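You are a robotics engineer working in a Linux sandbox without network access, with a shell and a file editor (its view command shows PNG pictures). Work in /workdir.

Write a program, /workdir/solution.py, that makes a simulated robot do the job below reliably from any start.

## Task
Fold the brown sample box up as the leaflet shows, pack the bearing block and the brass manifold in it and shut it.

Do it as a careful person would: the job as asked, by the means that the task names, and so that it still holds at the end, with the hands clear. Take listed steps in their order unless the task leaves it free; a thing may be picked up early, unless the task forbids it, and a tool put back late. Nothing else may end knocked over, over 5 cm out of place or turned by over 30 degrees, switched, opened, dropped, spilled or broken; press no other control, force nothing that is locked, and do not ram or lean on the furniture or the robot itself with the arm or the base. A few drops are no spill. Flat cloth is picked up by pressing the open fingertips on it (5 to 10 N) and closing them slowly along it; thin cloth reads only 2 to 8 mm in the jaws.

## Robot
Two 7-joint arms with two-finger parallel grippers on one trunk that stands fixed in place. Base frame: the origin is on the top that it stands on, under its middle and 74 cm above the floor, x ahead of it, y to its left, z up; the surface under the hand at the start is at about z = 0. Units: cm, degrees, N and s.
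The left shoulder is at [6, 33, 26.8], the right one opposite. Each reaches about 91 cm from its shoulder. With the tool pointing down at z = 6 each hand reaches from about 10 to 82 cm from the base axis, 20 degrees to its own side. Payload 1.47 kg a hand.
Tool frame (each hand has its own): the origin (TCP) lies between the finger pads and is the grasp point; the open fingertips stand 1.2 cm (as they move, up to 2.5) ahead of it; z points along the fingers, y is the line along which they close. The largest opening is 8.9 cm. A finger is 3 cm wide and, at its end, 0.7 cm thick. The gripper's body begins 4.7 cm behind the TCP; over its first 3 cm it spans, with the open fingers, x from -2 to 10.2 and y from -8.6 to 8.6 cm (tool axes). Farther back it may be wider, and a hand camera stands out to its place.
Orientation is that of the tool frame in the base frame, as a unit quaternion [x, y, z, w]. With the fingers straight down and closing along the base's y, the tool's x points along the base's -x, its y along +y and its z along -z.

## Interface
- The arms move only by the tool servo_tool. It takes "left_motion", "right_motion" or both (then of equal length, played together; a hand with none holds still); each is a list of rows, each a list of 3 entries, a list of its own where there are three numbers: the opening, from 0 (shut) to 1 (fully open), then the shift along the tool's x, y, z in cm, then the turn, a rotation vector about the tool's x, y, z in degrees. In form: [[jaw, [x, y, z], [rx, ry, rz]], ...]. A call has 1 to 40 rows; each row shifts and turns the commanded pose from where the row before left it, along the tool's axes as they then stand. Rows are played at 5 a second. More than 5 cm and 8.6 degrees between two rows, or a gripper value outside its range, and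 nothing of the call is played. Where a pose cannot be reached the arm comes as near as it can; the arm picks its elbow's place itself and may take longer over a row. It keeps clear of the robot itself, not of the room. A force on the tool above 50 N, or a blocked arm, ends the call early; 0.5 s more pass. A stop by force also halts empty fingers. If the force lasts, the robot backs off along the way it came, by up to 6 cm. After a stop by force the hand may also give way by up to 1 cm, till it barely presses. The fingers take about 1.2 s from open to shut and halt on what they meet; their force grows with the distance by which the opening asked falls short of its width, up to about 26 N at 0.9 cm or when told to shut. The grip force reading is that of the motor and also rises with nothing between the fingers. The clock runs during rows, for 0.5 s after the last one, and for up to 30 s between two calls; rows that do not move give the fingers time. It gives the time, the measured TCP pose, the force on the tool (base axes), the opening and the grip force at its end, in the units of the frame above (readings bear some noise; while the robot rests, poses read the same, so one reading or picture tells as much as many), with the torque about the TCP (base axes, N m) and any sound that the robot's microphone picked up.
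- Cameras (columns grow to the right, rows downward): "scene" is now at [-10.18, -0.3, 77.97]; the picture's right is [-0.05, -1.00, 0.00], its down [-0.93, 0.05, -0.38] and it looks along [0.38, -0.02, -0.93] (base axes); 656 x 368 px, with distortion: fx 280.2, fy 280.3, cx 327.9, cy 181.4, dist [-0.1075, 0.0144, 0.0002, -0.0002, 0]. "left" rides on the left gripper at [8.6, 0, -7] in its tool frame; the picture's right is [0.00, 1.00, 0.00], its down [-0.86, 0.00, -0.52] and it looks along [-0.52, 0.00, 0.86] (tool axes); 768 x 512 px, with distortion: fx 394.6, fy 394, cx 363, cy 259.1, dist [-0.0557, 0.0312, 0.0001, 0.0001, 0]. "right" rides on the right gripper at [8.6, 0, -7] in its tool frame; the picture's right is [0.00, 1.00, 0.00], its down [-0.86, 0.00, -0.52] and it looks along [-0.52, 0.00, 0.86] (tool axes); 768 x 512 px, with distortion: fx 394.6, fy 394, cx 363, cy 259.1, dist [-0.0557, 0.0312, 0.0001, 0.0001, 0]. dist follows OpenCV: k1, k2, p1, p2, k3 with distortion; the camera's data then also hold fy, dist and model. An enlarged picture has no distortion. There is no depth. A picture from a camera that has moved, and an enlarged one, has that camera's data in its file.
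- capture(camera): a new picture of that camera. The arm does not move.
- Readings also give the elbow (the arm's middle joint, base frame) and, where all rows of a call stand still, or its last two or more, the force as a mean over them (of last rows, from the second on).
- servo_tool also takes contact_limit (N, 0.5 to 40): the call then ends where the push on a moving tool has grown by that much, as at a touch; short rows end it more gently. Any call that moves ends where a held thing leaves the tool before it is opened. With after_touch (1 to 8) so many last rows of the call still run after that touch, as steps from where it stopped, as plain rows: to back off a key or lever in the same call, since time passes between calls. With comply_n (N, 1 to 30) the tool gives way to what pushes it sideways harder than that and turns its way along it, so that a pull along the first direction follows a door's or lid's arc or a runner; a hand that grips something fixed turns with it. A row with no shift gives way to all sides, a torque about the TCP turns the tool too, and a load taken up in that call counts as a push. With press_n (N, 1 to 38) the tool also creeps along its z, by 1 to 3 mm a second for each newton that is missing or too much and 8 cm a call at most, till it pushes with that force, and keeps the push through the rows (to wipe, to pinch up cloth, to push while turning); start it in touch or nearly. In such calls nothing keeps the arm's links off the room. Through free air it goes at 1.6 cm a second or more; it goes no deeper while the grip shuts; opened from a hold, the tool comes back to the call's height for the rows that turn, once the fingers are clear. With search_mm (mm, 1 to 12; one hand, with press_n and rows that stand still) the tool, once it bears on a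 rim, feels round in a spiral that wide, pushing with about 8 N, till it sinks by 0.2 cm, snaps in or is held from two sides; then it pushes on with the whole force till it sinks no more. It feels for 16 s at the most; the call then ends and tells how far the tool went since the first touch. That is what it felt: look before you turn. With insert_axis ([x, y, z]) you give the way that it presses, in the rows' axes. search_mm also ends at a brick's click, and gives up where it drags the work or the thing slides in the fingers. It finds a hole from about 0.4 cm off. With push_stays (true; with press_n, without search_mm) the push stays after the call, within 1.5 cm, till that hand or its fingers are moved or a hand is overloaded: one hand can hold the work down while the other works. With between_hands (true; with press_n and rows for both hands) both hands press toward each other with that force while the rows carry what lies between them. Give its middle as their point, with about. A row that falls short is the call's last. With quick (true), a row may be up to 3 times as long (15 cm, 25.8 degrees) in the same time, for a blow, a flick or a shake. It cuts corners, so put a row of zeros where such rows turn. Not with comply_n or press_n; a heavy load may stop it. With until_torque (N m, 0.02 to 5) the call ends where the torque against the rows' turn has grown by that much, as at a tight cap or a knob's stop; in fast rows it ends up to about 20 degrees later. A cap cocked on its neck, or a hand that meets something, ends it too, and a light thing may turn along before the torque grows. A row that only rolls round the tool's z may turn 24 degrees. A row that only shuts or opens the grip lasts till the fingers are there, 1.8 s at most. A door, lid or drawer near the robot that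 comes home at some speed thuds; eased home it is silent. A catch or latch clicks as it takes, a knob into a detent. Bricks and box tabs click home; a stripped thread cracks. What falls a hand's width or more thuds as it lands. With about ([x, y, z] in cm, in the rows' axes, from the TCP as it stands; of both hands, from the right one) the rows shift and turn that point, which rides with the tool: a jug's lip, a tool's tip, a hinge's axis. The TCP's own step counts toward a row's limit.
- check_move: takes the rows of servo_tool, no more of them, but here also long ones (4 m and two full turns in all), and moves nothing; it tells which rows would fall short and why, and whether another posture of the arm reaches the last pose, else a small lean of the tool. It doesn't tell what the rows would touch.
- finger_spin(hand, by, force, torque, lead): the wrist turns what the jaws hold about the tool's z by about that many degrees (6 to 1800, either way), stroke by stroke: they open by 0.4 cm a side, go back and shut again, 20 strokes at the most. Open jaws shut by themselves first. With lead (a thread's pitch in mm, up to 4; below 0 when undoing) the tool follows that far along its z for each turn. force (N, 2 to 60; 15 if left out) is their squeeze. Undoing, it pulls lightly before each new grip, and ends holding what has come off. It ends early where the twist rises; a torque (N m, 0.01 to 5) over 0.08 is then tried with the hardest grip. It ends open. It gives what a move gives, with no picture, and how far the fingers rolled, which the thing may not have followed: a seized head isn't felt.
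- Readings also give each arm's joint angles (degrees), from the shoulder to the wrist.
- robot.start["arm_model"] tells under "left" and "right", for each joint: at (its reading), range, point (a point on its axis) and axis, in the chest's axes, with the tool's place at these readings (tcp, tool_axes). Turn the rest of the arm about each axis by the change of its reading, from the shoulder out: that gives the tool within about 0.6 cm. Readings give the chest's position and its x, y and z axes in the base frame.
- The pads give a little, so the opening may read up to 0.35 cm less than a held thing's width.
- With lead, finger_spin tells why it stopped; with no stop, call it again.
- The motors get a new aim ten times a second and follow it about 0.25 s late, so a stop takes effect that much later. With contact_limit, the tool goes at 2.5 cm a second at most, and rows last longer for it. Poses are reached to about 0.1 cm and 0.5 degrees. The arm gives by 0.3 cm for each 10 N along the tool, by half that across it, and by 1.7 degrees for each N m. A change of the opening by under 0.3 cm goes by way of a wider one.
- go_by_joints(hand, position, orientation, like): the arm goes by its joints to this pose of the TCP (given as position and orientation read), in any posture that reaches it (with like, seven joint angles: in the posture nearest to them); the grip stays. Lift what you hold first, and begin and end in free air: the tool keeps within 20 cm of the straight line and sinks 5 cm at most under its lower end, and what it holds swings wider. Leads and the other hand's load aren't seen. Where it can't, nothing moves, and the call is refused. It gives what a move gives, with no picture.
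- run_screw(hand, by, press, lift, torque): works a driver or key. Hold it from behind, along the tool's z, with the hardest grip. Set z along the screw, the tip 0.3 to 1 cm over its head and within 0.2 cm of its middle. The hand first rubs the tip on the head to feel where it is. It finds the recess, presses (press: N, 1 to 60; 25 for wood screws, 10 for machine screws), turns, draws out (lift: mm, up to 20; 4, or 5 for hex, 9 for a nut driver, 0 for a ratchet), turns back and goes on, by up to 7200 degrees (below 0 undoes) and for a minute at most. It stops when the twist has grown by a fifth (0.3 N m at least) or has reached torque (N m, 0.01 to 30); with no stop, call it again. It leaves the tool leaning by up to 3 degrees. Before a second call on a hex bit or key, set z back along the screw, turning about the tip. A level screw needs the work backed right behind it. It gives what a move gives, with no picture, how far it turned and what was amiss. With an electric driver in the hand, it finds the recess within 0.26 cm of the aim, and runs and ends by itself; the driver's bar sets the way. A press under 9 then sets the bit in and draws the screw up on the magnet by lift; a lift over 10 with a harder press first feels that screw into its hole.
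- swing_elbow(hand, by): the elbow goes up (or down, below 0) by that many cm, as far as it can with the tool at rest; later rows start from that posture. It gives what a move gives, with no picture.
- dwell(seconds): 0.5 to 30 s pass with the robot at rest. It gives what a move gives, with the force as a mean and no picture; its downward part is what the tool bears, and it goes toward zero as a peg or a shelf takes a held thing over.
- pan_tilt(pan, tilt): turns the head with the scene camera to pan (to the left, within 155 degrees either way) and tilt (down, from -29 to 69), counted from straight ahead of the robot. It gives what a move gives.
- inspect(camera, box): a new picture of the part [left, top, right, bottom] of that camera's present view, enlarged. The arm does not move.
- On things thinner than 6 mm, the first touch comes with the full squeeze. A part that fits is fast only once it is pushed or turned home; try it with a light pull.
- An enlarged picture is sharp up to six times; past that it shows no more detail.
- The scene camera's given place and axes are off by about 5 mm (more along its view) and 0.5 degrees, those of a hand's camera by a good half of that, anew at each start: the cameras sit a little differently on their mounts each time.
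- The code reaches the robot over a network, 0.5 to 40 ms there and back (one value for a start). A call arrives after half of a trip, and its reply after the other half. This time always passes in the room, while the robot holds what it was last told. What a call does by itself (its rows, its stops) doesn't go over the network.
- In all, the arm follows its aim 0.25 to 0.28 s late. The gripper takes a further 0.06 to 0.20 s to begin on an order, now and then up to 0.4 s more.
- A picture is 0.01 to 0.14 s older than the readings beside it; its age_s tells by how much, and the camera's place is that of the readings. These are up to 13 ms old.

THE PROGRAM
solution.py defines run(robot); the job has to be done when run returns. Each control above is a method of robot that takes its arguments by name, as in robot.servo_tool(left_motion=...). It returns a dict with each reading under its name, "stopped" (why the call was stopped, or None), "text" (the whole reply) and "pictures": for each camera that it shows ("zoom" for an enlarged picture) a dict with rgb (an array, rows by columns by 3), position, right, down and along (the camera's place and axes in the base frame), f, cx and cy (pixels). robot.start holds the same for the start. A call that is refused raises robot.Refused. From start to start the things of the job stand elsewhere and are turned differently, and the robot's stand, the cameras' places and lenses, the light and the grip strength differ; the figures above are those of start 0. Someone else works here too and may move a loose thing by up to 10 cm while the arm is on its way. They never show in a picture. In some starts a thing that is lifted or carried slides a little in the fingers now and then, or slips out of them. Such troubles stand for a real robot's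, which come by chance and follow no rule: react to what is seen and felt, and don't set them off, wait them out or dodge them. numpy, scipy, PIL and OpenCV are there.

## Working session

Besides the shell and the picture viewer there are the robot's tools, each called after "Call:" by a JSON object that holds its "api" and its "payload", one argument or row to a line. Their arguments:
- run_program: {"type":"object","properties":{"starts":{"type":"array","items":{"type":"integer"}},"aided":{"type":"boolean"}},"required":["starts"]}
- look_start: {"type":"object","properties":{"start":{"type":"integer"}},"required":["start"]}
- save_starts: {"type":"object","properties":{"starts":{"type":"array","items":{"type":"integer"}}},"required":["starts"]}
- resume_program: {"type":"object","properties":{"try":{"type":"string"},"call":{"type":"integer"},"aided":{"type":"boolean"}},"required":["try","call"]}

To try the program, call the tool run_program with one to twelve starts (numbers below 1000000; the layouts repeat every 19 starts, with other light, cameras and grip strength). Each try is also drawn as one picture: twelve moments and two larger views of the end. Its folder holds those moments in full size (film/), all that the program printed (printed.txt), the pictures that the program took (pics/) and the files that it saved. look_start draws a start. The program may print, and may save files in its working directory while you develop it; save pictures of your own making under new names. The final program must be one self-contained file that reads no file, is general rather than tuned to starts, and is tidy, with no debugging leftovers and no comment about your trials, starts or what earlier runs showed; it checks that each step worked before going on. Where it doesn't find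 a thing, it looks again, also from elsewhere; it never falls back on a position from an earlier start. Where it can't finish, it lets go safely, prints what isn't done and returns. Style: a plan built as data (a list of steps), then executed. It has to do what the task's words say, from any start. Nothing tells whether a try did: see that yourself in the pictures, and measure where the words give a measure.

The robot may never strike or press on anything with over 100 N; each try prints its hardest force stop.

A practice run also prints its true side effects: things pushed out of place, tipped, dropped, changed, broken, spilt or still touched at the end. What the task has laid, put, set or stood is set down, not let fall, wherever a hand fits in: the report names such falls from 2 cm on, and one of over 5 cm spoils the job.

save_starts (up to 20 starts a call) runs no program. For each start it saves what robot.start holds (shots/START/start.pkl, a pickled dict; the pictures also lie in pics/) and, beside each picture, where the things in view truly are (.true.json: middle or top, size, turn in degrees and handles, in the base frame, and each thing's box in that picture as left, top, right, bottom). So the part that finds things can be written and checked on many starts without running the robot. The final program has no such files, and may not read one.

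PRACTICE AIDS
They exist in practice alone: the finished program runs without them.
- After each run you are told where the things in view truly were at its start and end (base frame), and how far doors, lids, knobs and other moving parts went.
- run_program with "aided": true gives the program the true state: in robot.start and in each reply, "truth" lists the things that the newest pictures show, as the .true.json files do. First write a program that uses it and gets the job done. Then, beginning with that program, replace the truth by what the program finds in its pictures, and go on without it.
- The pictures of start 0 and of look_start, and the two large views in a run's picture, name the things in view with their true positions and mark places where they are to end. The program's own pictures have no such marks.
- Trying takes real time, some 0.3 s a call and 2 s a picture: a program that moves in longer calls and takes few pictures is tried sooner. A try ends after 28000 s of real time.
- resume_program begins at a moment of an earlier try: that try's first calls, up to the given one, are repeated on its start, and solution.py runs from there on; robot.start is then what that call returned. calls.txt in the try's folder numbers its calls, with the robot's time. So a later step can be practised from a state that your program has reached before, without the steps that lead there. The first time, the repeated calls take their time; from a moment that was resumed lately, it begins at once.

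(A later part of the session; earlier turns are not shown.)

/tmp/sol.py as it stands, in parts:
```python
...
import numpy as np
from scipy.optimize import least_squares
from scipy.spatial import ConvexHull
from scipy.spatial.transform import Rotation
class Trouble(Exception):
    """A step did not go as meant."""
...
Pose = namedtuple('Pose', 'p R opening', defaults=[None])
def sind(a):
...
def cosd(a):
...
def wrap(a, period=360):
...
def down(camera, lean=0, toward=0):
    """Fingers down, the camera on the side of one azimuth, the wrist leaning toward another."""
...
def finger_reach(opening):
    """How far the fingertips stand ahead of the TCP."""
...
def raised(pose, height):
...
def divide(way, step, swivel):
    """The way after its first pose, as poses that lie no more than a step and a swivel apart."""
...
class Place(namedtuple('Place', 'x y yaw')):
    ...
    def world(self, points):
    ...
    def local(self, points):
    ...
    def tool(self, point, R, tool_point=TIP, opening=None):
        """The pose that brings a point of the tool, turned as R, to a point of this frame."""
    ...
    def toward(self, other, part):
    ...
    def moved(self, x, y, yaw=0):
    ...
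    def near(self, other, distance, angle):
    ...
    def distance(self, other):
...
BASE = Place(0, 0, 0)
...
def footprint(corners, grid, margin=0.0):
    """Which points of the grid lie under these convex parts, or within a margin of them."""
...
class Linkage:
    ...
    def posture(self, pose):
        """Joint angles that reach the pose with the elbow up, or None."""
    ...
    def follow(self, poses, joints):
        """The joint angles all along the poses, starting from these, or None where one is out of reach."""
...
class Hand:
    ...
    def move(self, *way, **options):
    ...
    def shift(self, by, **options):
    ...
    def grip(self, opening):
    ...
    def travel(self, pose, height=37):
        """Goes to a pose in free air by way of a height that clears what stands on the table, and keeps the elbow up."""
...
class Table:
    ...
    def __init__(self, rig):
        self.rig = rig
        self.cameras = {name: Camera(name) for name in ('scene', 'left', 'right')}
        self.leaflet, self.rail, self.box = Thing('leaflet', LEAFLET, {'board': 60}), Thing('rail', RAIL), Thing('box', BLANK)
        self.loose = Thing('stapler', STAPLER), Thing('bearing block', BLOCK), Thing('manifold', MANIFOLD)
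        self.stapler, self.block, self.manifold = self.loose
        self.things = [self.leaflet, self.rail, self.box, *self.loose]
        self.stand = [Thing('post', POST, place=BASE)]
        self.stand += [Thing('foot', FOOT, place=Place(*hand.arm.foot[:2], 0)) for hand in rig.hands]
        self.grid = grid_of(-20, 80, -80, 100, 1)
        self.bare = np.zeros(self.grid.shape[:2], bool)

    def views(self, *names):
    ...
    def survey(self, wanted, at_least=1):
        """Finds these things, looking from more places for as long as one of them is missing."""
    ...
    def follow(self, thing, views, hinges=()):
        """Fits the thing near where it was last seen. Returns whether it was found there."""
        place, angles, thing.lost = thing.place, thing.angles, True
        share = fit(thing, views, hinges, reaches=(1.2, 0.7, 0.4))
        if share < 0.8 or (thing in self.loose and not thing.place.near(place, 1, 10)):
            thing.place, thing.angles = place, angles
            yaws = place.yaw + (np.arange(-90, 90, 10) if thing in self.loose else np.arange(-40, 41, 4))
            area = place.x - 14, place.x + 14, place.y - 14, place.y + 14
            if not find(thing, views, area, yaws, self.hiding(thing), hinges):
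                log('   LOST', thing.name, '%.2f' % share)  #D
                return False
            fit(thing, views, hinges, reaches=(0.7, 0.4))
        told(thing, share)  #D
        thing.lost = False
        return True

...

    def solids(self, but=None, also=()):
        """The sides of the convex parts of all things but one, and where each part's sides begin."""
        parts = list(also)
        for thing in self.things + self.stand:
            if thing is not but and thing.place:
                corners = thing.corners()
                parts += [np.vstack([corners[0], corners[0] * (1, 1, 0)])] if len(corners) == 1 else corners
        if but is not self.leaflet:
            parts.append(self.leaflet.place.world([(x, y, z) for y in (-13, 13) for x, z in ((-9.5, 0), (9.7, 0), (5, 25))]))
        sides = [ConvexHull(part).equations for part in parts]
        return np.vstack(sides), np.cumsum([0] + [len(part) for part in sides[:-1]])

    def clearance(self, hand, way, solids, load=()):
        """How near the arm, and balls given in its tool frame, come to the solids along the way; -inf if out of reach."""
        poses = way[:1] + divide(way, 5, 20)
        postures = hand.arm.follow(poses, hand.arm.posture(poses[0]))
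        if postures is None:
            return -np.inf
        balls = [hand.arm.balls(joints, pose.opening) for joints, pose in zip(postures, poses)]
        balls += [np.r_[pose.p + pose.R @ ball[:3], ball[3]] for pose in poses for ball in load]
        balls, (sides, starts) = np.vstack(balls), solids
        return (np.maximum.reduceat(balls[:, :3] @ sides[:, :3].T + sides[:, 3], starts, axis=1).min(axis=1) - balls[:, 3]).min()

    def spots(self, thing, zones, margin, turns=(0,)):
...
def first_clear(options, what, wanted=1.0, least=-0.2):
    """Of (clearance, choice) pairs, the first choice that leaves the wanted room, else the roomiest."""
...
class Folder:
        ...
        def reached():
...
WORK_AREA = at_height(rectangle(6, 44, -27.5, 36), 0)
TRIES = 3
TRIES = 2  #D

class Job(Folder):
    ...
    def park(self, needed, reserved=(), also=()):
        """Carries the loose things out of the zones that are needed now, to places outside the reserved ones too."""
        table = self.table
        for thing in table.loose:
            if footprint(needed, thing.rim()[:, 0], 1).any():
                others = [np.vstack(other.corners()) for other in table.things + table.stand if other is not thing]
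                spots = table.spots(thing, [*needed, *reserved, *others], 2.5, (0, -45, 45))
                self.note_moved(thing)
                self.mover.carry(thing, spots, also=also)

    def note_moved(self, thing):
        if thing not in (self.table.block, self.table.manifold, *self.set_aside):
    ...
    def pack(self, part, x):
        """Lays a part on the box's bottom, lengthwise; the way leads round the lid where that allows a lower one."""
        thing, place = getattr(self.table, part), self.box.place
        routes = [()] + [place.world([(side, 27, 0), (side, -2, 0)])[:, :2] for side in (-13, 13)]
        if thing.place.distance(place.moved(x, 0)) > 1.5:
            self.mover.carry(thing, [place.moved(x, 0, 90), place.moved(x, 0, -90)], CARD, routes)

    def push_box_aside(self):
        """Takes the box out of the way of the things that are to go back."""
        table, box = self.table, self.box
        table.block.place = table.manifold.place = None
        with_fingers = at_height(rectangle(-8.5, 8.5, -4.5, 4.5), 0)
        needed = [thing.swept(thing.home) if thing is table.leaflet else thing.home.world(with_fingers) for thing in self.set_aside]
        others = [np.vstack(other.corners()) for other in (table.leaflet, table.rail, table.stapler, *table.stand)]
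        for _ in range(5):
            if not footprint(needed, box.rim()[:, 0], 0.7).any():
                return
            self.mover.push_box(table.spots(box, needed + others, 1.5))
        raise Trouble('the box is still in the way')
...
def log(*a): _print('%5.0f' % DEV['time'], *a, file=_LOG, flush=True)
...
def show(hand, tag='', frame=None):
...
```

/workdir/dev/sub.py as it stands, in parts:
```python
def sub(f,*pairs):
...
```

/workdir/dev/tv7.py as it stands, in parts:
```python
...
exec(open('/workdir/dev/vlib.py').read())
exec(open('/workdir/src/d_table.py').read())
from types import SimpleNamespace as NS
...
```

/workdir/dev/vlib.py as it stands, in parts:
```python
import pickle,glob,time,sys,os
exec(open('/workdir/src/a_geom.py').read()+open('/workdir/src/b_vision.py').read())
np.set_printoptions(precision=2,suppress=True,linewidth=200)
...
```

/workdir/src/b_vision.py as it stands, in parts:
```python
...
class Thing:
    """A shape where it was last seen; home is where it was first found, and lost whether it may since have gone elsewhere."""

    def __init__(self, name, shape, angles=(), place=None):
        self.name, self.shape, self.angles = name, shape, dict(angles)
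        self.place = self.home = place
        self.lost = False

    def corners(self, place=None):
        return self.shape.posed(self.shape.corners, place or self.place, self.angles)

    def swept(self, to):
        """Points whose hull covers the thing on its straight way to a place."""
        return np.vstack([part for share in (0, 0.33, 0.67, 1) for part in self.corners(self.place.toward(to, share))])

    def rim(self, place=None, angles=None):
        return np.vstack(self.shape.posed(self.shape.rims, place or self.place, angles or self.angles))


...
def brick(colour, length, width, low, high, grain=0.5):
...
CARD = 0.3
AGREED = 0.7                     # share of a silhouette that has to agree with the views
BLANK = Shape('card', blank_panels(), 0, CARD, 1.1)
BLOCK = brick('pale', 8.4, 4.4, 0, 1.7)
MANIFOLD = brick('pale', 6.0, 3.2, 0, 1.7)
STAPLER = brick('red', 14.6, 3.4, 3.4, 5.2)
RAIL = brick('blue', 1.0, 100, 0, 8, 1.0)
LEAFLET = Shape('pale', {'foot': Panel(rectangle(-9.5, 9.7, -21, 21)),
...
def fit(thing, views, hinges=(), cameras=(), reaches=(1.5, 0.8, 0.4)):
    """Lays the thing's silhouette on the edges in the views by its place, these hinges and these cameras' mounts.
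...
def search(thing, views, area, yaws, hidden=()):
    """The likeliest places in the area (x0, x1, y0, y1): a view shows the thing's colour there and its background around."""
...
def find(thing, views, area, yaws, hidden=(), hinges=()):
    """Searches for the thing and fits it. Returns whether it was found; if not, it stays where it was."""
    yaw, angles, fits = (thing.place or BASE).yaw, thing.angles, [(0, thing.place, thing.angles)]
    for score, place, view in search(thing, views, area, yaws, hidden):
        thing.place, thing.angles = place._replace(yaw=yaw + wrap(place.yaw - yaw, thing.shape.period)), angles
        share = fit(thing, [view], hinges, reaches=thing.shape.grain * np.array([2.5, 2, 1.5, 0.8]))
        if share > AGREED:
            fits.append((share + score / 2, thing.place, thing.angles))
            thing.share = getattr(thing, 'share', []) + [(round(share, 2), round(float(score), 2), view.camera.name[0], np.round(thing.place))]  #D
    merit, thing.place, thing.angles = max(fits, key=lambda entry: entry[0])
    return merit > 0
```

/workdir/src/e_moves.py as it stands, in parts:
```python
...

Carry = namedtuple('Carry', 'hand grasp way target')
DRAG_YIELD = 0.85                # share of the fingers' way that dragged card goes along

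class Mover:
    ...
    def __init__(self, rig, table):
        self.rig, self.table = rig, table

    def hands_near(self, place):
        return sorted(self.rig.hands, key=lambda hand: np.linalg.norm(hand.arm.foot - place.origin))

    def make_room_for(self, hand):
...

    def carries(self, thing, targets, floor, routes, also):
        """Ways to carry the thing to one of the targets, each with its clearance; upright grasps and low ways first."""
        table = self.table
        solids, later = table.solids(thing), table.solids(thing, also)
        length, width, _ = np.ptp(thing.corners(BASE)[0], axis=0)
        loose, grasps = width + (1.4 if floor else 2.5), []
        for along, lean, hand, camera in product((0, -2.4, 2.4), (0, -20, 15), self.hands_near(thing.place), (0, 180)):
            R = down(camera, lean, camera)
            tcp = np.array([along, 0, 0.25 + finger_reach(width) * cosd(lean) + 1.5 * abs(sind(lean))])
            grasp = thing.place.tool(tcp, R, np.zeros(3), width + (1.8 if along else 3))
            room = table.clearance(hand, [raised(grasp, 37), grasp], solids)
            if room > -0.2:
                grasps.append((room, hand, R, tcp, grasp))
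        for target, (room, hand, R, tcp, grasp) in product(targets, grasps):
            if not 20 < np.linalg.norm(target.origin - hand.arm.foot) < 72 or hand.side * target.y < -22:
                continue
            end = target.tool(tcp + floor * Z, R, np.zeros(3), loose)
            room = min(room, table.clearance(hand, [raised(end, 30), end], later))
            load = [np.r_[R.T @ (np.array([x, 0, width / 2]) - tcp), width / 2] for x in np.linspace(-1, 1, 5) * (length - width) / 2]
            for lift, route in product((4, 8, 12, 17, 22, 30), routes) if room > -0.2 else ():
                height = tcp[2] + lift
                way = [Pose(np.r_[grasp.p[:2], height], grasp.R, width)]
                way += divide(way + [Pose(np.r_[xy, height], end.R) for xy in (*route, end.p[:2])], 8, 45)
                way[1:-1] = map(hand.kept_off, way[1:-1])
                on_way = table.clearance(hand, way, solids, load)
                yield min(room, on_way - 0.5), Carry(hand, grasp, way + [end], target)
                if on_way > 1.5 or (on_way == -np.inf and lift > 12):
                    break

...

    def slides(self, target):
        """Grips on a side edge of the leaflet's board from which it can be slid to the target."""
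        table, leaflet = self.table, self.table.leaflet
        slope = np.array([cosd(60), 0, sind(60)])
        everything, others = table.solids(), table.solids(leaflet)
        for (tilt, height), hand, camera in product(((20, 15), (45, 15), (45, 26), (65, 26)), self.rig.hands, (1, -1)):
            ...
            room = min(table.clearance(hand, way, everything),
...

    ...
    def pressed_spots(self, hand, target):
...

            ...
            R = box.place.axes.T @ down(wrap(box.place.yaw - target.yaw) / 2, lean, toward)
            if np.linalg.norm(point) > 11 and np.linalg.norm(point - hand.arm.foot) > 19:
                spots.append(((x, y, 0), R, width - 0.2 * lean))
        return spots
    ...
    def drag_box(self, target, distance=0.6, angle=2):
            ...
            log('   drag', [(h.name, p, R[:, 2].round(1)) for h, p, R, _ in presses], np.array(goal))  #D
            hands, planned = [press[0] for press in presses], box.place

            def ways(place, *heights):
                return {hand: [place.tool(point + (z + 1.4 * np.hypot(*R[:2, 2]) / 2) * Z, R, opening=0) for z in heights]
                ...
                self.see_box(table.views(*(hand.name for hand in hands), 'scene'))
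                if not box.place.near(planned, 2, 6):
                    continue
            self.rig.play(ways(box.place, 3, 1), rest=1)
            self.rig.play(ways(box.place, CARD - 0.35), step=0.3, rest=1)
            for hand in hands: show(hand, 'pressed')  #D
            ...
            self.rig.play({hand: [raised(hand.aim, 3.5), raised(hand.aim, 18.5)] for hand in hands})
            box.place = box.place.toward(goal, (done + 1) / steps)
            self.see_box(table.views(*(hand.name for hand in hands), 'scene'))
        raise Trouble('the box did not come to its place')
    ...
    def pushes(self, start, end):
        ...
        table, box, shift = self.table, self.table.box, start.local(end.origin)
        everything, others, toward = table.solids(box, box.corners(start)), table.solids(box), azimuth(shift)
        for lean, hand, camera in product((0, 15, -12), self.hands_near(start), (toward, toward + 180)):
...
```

```bash
cd /workdir && python - <<'E'
exec(open('dev/sub.py').read())
sub('a_geom.py','''from scipy.optimize import least_squares
''','''from scipy.ndimage import maximum_filter1d
from scipy.optimize import least_squares
''',
'''    """A shape where it was last seen; home is where it was first found, and lost whether it may since have gone elsewhere."""

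    def __init__(self, name, shape, angles=(), place=None):
        self.name, self.shape, self.angles = name, shape, dict(angles)
        self.place = self.home = place
        self.lost = False
''','''    """A shape where it was last seen; home is where it was first found, and lost whether it may since have gone elsewhere.

    A thing that has slipped from the fingers may lie on its side, which is another shape.
    """

    def __init__(self, name, shape, angles=(), place=None, on_side=None):
        self.name, self.shape, self.angles = name, shape, dict(angles)
        self.place = self.home = place
        self.ways_up = [shape, on_side] if on_side else [shape]
        self.lost = self.fallen = False
''',
'''BLOCK = brick('pale', 8.4, 4.4, 0, 1.7)
MANIFOLD = brick('pale', 6.0, 3.2, 0, 1.7)
STAPLER = brick('red', 14.6, 3.4, 3.4, 5.2)
''','''BLOCK, BLOCK_ON_SIDE = brick('pale', 8.4, 4.4, 0, 1.7), brick('pale', 8.4, 1.7, 0, 4.4)
MANIFOLD, MANIFOLD_ON_SIDE = brick('pale', 6.0, 3.2, 0, 1.7), brick('pale', 6.0, 1.7, 0, 3.2)
STAPLER = brick('red', 13.8, 3.4, 3.4, 4.9, 0.6)
''')
sub('b_vision.py','''    yaw, angles, fits = (thing.place or BASE).yaw, thing.angles, [(0, thing.place, thing.angles)]
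    for score, place, view in search(thing, views, area, yaws, hidden):
        thing.place, thing.angles = place._replace(yaw=yaw + wrap(place.yaw - yaw, thing.shape.period)), angles
        share = fit(thing, [view], hinges, reaches=thing.shape.grain * np.array([2.5, 2, 1.5, 0.8]))
        if share > AGREED:
            fits.append((share + score / 2, thing.place, thing.angles))
            thing.share = getattr(thing, 'share', []) + [(round(share, 2), round(float(score), 2), view.camera.name[0], np.round(thing.place))]  #D
    merit, thing.place, thing.angles = max(fits, key=lambda entry: entry[0])
''','''    yaw, angles, fits = (thing.place or BASE).yaw, thing.angles, [(0, thing.shape, thing.place, thing.angles)]
    for shape in thing.ways_up if thing.fallen else [thing.shape]:
        thing.shape, thing.angles = shape, angles
        for score, place, view in search(thing, views, area, yaws, hidden):
            thing.place, thing.angles = place._replace(yaw=yaw + wrap(place.yaw - yaw, shape.period)), angles
            share = fit(thing, [view], hinges, reaches=shape.grain * np.array([2.5, 2, 1.5, 0.8]))
            if share > AGREED:
                fits.append((share + score / 2, shape, thing.place, thing.angles))
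                thing.share = getattr(thing, 'share', []) + [(round(share, 2), round(float(score), 2), view.camera.name[0], thing.ways_up.index(shape))]  #D
    merit, thing.shape, thing.place, thing.angles = max(fits, key=lambda entry: entry[0])
''')
sub('d_table.py','''        self.loose = Thing('stapler', STAPLER), Thing('bearing block', BLOCK), Thing('manifold', MANIFOLD)
''','''        self.loose = (Thing('stapler', STAPLER), Thing('bearing block', BLOCK, on_side=BLOCK_ON_SIDE),
                      Thing('manifold', MANIFOLD, on_side=MANIFOLD_ON_SIDE))
''',
'''        if share < 0.8 or (thing in self.loose and not thing.place.near(place, 1, 10)):
''','''        if share < 0.8 or (thing in self.loose and (thing.fallen or not thing.place.near(place, 1, 10))):
''',
'''    def solids(self, but=None, also=()):
        """The sides of the convex parts of all things but one, and where each part's sides begin."""
        parts = list(also)
        for thing in self.things + self.stand:
            if thing is not but and thing.place:
''','''    def solids(self, *but, also=()):
        """The sides of the convex parts of all things but these, and where each part's sides begin."""
        parts = list(also)
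        for thing in self.things + self.stand:
            if thing not in but and thing.place:
''',
'''        if but is not self.leaflet:
''','''        if self.leaflet not in but:
''',
'''    def clearance(self, hand, way, solids, load=()):
        """How near the arm, and balls given in its tool frame, come to the solids along the way; -inf if out of reach."""
        poses = way[:1] + divide(way, 5, 20)
        postures = hand.arm.follow(poses, hand.arm.posture(poses[0]))
        if postures is None:
            return -np.inf
        balls = [hand.arm.balls(joints, pose.opening) for joints, pose in zip(postures, poses)]
        balls += [np.r_[pose.p + pose.R @ ball[:3], ball[3]] for pose in poses for ball in load]
        balls, (sides, starts) = np.vstack(balls), solids
        return (np.maximum.reduceat(balls[:, :3] @ sides[:, :3].T + sides[:, 3], starts, axis=1).min(axis=1) - balls[:, 3]).min()
''','''    def clearances(self, hand, poses, solids, load=()):
        """How near the arm, and balls given in its tool frame, come to the solids at each pose; -inf if out of reach."""
        postures = hand.arm.follow(poses, hand.arm.posture(poses[0]))
        if postures is None:
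            return np.full(len(poses), -np.inf)
        balls = np.array([[*hand.arm.balls(joints, pose.opening), *(np.r_[pose.p + pose.R @ ball[:3], ball[3]] for ball in load)]
                          for joints, pose in zip(postures, poses)])
        sides, starts = solids
        gaps = np.maximum.reduceat(balls[..., :3] @ sides[:, :3].T + sides[:, 3], starts, axis=2).min(axis=2)
        return (gaps - balls[..., 3]).min(axis=1)

    def clearance(self, hand, way, solids, load=()):
        return self.clearances(hand, way[:1] + divide(way, 5, 20), solids, load).min()
''')
s=open('src/e_moves.py').read()
a=s.index('    def carries(self'); b=s.index('    def slides(self')
s=s[:a]+'''    def grasps(self, thing, hands, solids):
        """Grasps across the thing's width that keep off the solids, the upright and central ones first."""
        width = np.ptp(thing.corners(BASE)[0][:, 1])
        for along, lean, hand, camera in product((0, -2.4, 2.4), (0, -20, 15), hands, (0, 180)):
            R = down(camera, lean, camera)
            tcp = np.array([along, 0, 0.25 + finger_reach(width) * cosd(lean) + 1.5 * abs(sind(lean))])
            grasp = thing.place.tool(tcp, R, np.zeros(3), width + (1.8 if along else 3))
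            room = self.table.clearance(hand, [raised(grasp, 37), grasp], solids)
            if room > -0.2:
                yield room, hand, R, tcp, grasp

    def carries(self, thing, hands, targets, floor, routes, also):
        """Ways to carry the thing to one of the targets, each with its clearance; the low ways first."""
        table = self.table
        solids, later = table.solids(thing), table.solids(thing, also=also)
        length, width, _ = np.ptp(thing.corners(BASE)[0], axis=0)
        for target, (room, hand, R, tcp, grasp) in product(targets, self.grasps(thing, hands, solids)):
            if not 20 < np.linalg.norm(target.origin - hand.arm.foot) < 72 or hand.side * target.y < -22:
                continue
            end = target.tool(tcp + floor * Z, R, np.zeros(3), width + (1.4 if floor else 2.5))
            room = min(room, table.clearance(hand, [raised(end, 30), end], later))
            load = [np.r_[R.T @ (np.array([x, 0, width / 2]) - tcp), width / 2] for x in np.linspace(-1, 1, 5) * (length - width) / 2]
            for lift, route in product(LIFTS, routes) if room > -0.2 else ():
                height = tcp[2] + lift
                way = [Pose(np.r_[grasp.p[:2], height], grasp.R, width)]
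                way += divide(way + [Pose(np.r_[xy, height], end.R) for xy in (*route, end.p[:2])], 8, 45)
                way[1:-1] = map(hand.kept_off, way[1:-1])
                on_way = table.clearance(hand, way, solids, load)
                yield min(room, on_way - 0.9), Carry(hand, grasp, way, end, target, load)
                if on_way > 1.5 or (on_way == -np.inf and lift > 12):
                    break

    def lowered(self, carry, solids):
        """The carry's way, as near to the table as each stretch of it allows."""
        poses = carry.way[:1] + divide(carry.way, 3, 20)
        heights, free = np.full(len(poses), poses[0].p[2]), True
        for height in carry.grasp.p[2] + np.array(LIFTS[::-1]):
            if height < poses[0].p[2] - 0.5:
                level = [pose._replace(p=np.r_[pose.p[:2], height]) for pose in poses]
                free &= self.table.clearances(carry.hand, level, solids, carry.load) > 2
                heights[free] = height
        return [Pose(np.r_[pose.p[:2], height], pose.R, 0) for pose, height in zip(poses, maximum_filter1d(heights, 3))]

    def approach(self, thing, *wishes):
        """Plans a carry and hovers over the thing; plans anew until a close look finds it where it was thought to be."""
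        table, hands, settled = self.table, self.hands_near(thing.place), False
        for _ in range(5):
            planned, shape = thing.place, thing.shape
            carry = first_clear(self.carries(thing, hands, *wishes), f'carry the {thing.name}', 0.6)
            if not settled:
                self.make_room_for(carry.hand)
            carry.hand.travel(raised(carry.grasp, 15))
            if settled:
                return carry
            if table.follow(thing, table.views(carry.hand.name)):
                settled = thing.shape is shape and thing.place.near(planned, 2, 10)
            else:
                table.survey([thing])
            hands = [carry.hand] if settled else self.hands_near(thing.place)
        raise Trouble(f'the {thing.name} does not stay where it is seen')

    def carry(self, thing, targets, floor=0.0, routes=((),), also=()):
        """Picks the thing up and sets it down at the first target that can be reached."""
        table, carry = self.table, self.approach(thing, targets, floor, routes, also)
        hand, end, way = carry.hand, carry.end, self.lowered(carry, table.solids(thing))
        log('   carry', thing.name, thing.ways_up.index(thing.shape), hand.name, np.array(carry.target), [round(p.p[2]) for p in way], 'z', end.R[:, 2])  #D
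        hand.move(raised(carry.grasp, 15), raised(carry.grasp, carry.grasp.p[2] + thing.corners(BASE)[0][:, 2].max() + 1))
        thing.lost = True
        if hand.move(carry.grasp, contact_limit=12):
            raise Trouble(f'the fingers met something on their way to the {thing.name}')
        hand.grip(0)
        if not -0.7 < hand.width - carry.way[0].opening < 1.0:
            raise Trouble(f'the {thing.name} is not in the fingers')
        hand.loaded = thing.fallen = True
        hand.move(*way, raised(end, min(way[-1].p[2], end.p[2] + 8))._replace(opening=0), step=3.2, carrying=True)
        for newtons in (5, 12):
            if hand.aim.p[2] > end.p[2] + 0.5:
                hand.shift((end.p[2] - 0.1 - hand.aim.p[2]) * Z, step=0.4, contact_limit=newtons, carrying=True)
        thing.place, thing.fallen = carry.target, False
        show(hand, 'set')  #D
        hand.grip(end.opening)
        hand.loaded = False
        hand.move(raised(hand.aim, 15))
        if not table.follow(thing, table.views(hand.name)) or thing.place.distance(carry.target) > 3:
            raise Trouble(f'the {thing.name} does not lie where it was put')

'''+s[b:]
open('src/e_moves.py','w').write(s)
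sub('e_moves.py',"""Carry = namedtuple('Carry', 'hand grasp way target')
""","""Carry = namedtuple('Carry', 'hand grasp way end target load')
LIFTS = (3.5, 8, 12, 17, 22, 30)   # heights over the table at which a thing may be carried
""",
'''        self.rig, self.table = rig, table

    def hands_near''','''        self.rig, self.table = rig, table
        self.barred = []             # hands and points on the box with which a drag has gone wrong

    def hands_near''',
'''            if np.linalg.norm(point) > 11 and np.linalg.norm(point - hand.arm.foot) > 19:
''','''            free = all(np.linalg.norm(point - other.arm.foot) > (19 if other is hand else 22) for other in self.rig.hands)
            if free and np.linalg.norm(point) > 11 and (hand, (x, y, 0)) not in self.barred:
''',
'''            hands, planned = [press[0] for press in presses], box.place
''','''            hands, planned = [press[0] for press in presses], box.place
            self.barred += [press[:2] for press in presses]
''',
'''                if not box.place.near(planned, 2, 6):
                    continue
''','''                if not box.place.near(planned, 2, 6):
                    self.barred = []
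                    continue
''',
'''            box.place = box.place.toward(goal, (done + 1) / steps)
''','''            box.place, self.barred = box.place.toward(goal, (done + 1) / steps), []
''',
'table.solids(box, box.corners(start))','table.solids(box, also=box.corners(start))')
sub('g_job.py','''        """Carries the loose things out of the zones that are needed now, to places outside the reserved ones too."""
        table = self.table
        for thing in table.loose:
            if footprint(needed, thing.rim()[:, 0], 1).any():
''','''        """Carries the loose things out of the zones that are needed now, to places outside the reserved ones too.

        So goes a part that could no longer be grasped once the leaflet has become the solids given as also.
        """
        table = self.table
        for thing in table.loose:
            grasps = self.mover.grasps(thing, self.rig.hands, table.solids(thing, table.leaflet, self.box, also=also))
            hemmed_in = also and thing is not table.stapler and not any(grasp[0] > 0.6 for grasp in grasps)
            if hemmed_in or footprint(needed, thing.rim()[:, 0], 1).any():
''',
'''        """Lays a part on the box's bottom, lengthwise; the way leads round the lid where that allows a lower one."""
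        thing, place = getattr(self.table, part), self.box.place
        routes = [()] + [place.world([(side, 27, 0), (side, -2, 0)])[:, :2] for side in (-13, 13)]
        if thing.place.distance(place.moved(x, 0)) > 1.5:
            self.mover.carry(thing, [place.moved(x, 0, 90), place.moved(x, 0, -90)], CARD, routes)
''','''        """Lays a part on the box's bottom, lengthwise; the way leads round the lid where that allows a lower one."""
        table, thing, place = self.table, getattr(self.table, part), self.box.place
        other, = {table.block, table.manifold} - {thing}
        routes = [()] + [place.world([(side, 27, 0), (side, -2, 0)])[:, :2] for side in (-13, 13)]
        targets = [place.moved(side * x, y, yaw) for y in (0, 2.5, -2) for side in (1, -1) for yaw in (90, -90)]
        targets += [place.moved(0, y, yaw) for y in (-4, 4.5) for yaw in (0, 180)]
        if not self.is_packed(thing):
            free = [target for target in targets if not footprint(other.corners(), thing.rim(target)[:, 0], 1).any()]
            self.mover.carry(thing, free, CARD, routes)
        if not self.is_packed(thing):
            raise Trouble(f'the {thing.name} does not lie well inside the box')

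    def is_packed(self, thing):
        """Whether the thing lies in the box and leaves room for the lid's wings and flap."""
        x, y, _ = self.box.place.local(thing.corners()[0]).T
        return np.abs(x).max() < 7.6 and -6.9 < y.min() and y.max() < 8.2
''','''TRIES = 3
TRIES = 2  #D''','''TRIES = 5
TRIES = 3  #D''')
E
python dev/build.py out=/tmp/sol.py; sed -n 1,200p dev/dry.py | head -120
```

```text
1753 lines
"""Kinematic dry run with real survey pictures."""
import sys,os,subprocess,inspect,time
os.makedirs('/tmp/dry',exist_ok=True); os.chdir('/tmp/dry')
exec(open('/tmp/sol.py').read())
VERB='-v' in sys.argv
def stack(): 
    f=sys._getframe(); out=[]
    while f: out.append(f); f=f.f_back
    return {f.f_code.co_name:f for f in out}
class Fake:
    class Refused(Exception): pass
    def __init__(s,n):
        s.n=n; s.start=pickle.load(open('/workdir/shots/%d/start.pkl'%n,'rb')); s.r=_slim(s.start); s.t=0; s.pics=[2,3,1,4,5]; s.worst={}; s.where={}; s.bad=[]
        s.arm={h:Linkage(s.start['arm_model'][h],np.array(s.start['chest position'])) for h in('left','right')}
        s.q={h:np.array(s.start[h+'_joint angles']) for h in s.arm}; s.w={h:OPEN for h in s.arm}
        s.cmd={h:Pose(np.array(s.start[h+'_position']),Rotation.from_quat(s.start[h+'_orientation']).as_matrix()) for h in s.arm}
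    def reply(s):
        S=stack()
        for h in s.arm:
            w=s.w[h]
            if w<0.05:
                if 'carry' in S and S['carry'].f_locals['hand'].name==h and 'way' in S['carry'].f_locals: w=S['carry'].f_locals['way'][0].opening
                elif 'slide_leaflet' in S or 'tip_tray' in S: w=0.3
            s.r.update({h+'_position':s.cmd[h].p,h+'_orientation':Rotation.from_matrix(s.cmd[h].R).as_quat(),h+'_joint angles':s.q[h],h+'_gripper_width':w,
                h+'_contact_force':(12*S['lift_edge'].f_locals['hinge'].axes[:,0] if 'lift_edge' in S else 30*Z)})
        s.r.update(time=s.t,stopped=None,text='',heard='click, click'); return dict(s.r)
    def servo_tool(s,left_motion=None,right_motion=None,**kw):
        rows={h:m for h,m in(('left',left_motion),('right',right_motion)) if m}; n=len(next(iter(rows.values()))); assert 1<=n<=40
        S=stack(); T=JOB.table; solids={}
        for t in T.things+T.stand:
            if t.place is None or t is T.box or (t is T.leaflet and 'slide_leaflet' in S) or ('carry' in S and S['carry'].f_locals['thing'] is t): continue
            if t in(T.block,T.manifold) and 'push_box' in S: continue
            c=t.corners(); parts=[np.vstack([c[0],c[0]*(1,1,0)])] if len(c)==1 else c; sides=[ConvexHull(p).equations for p in parts]
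            solids[t.name+str(len(solids))]=(np.vstack(sides),np.cumsum([0]+[len(p) for p in sides[:-1]]))
        for i in range(n):
            for h,m in rows.items():
                j,d,r=m[i]; assert np.linalg.norm(d)<=5 and np.linalg.norm(r)<=8.6 and 0<=j<=1,m[i]
                p,R,_=s.cmd[h]; s.cmd[h]=Pose(p+R@d,R@Rotation.from_rotvec(np.radians(r)).as_matrix()); s.w[h]=j*OPEN
                q=s.arm[h].solve(s.cmd[h],s.q[h])
                if q is None:
                    s.bad.append((STEP[0],h,s.cmd[h].p.round().tolist(),s.q[h].round().tolist())); q=s.arm[h].posture(s.cmd[h])
                if q is not None: s.q[h]=q
            B={h:s.arm[h].balls(s.q[h],s.w[h]) for h in s.arm}
            def rec(k,v):
                if v<s.worst.get((STEP[0],k),99): s.worst[STEP[0],k]=v; s.where[STEP[0],k]=[T.box.place.local(s.cmd[h].p).round().astype(int).tolist() for h in rows] if T.box.place else ''
            for h in rows:
                for k,(sides,starts) in solids.items(): rec(h[0]+'-'+k[:-1],(np.maximum.reduceat(B[h][:,:3]@sides[:,:3].T+sides[:,3],starts,axis=1).min(axis=1)-B[h][:,3]).min())
                rec(h[0]+'-q7',(175-abs(s.q[h][6]))/10); rec(h[0]+'-q4',(181-s.q[h][3])/5); rec(h[0]+'-q3',(60-abs(s.q[h][2]))/10)
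            a,b=B.values(); rec('hands',(np.linalg.norm(a[:,None,:3]-b[:,:3],axis=2)-a[:,3:]-b[:,3]).min())
        s.t+=0.2*n+0.5; return s.reply()
    def go_by_joints(s,hand,position,orientation,like):
        s.q[hand]=np.array(like); s.cmd[hand]=Pose(np.array(position),Rotation.from_quat(orientation).as_matrix()); s.t+=3; return s.reply()
    def swing_elbow(s,hand,by):
        q=s.arm[hand].posture(s.cmd[hand]); s.t+=2
        if q is not None and abs(q[6]-s.q[hand][6])<150: s.q[hand]=q
        return s.reply()
    def pan_tilt(s,**kw): return s.reply()
    def dwell(s,seconds): s.t+=seconds; return s.reply()
    def capture(s,camera):
        f='/workdir/runs/055_start%d/p%02d'%(s.n,s.pics.pop(0)); d=pickle.load(open(f+'.pkl','rb')); d['rgb']=cv2.imread(f+'.png')[...,::-1]
        return dict(pictures={camera:d})
keep=lambda *a:None
_views=Table.views
Table.views=lambda t,*n:_views(t,*n) if t.rig.robot.r.pics else []
Table.follow=lambda *a:True
_fit=fit
def fit(thing,views,*a,**k): return _fit(thing,views,*a,**k) if views else 1.0
guess_angles=lambda *a:None
STEP=[0]
def skipped(job,number,step):
    global JOB; JOB=job; STEP[0]=number; log('== %d %s cpu %.0f'%(number,step.name,time.process_time()))
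for n in map(int,[a for a in sys.argv[1:] if a.isdigit()]):
    _LOG=open('log%d.txt'%n,'w'); DEV['time']=0; F=Fake(n); t0=time.process_time(); print('--- layout',n)
    import contextlib; o=io.StringIO()
    with contextlib.redirect_stdout(o): run(F)
    print(o.getvalue()[:90].split('\n')[0]); print('sim %.0f s, cpu %.0f s'%(F.t,time.process_time()-t0))
    for k in sorted({k for k,_ in F.worst}):
        w={n:v for (m,n),v in F.worst.items() if m==k and v<1.2}
        if w: print('  ',k,PLAN[k].name,' '.join('%s %.1f'%x+(str(F.where[k,x[0]]).replace(' ','') if VERB and x[1]<0.5 else '') for x in w.items()))
    for b in F.bad[:3]: print('   UNREACHED',b)
    if F.bad: print('   unreached in steps',sorted({b[0] for b in F.bad}))Traceback (most recent call last):
  File "<stdin>", line 2, in <module>
  File "<string>", line 4, in sub
AssertionError: ('a_geom.py', '    """A shape where it was last seen; home is where it was first found, and lost whether it may since have gone elsewhere."""\n\n    def __init__(self, name, shape, angles=(), place=None):\n        self.name, self.shape, self.angles = name, shape, dict(angles)\n        self.place = self.home = place\n        self.lost = False\n', 0)
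```

```bash
cd /workdir && cat dev/sub.py; grep -n "maximum_filter1d" src/*.py; ls -t /tmp/bash_jobs.$UID | head -3; ls /tmp/bash_jobs.$UID/$(ls -t /tmp/bash_jobs.$UID | sed -n 2p)
```

```text
def sub(f,*pairs):
    s=open('/workdir/src/'+f).read()
    for a,b in zip(pairs[::2],pairs[1::2]):
        assert s.count(a)==1,(f,a,s.count(a)); s=s.replace(a,b)
    open('/workdir/src/'+f,'w').write(s)
bd2910d4e563
bd2910d4e563
```

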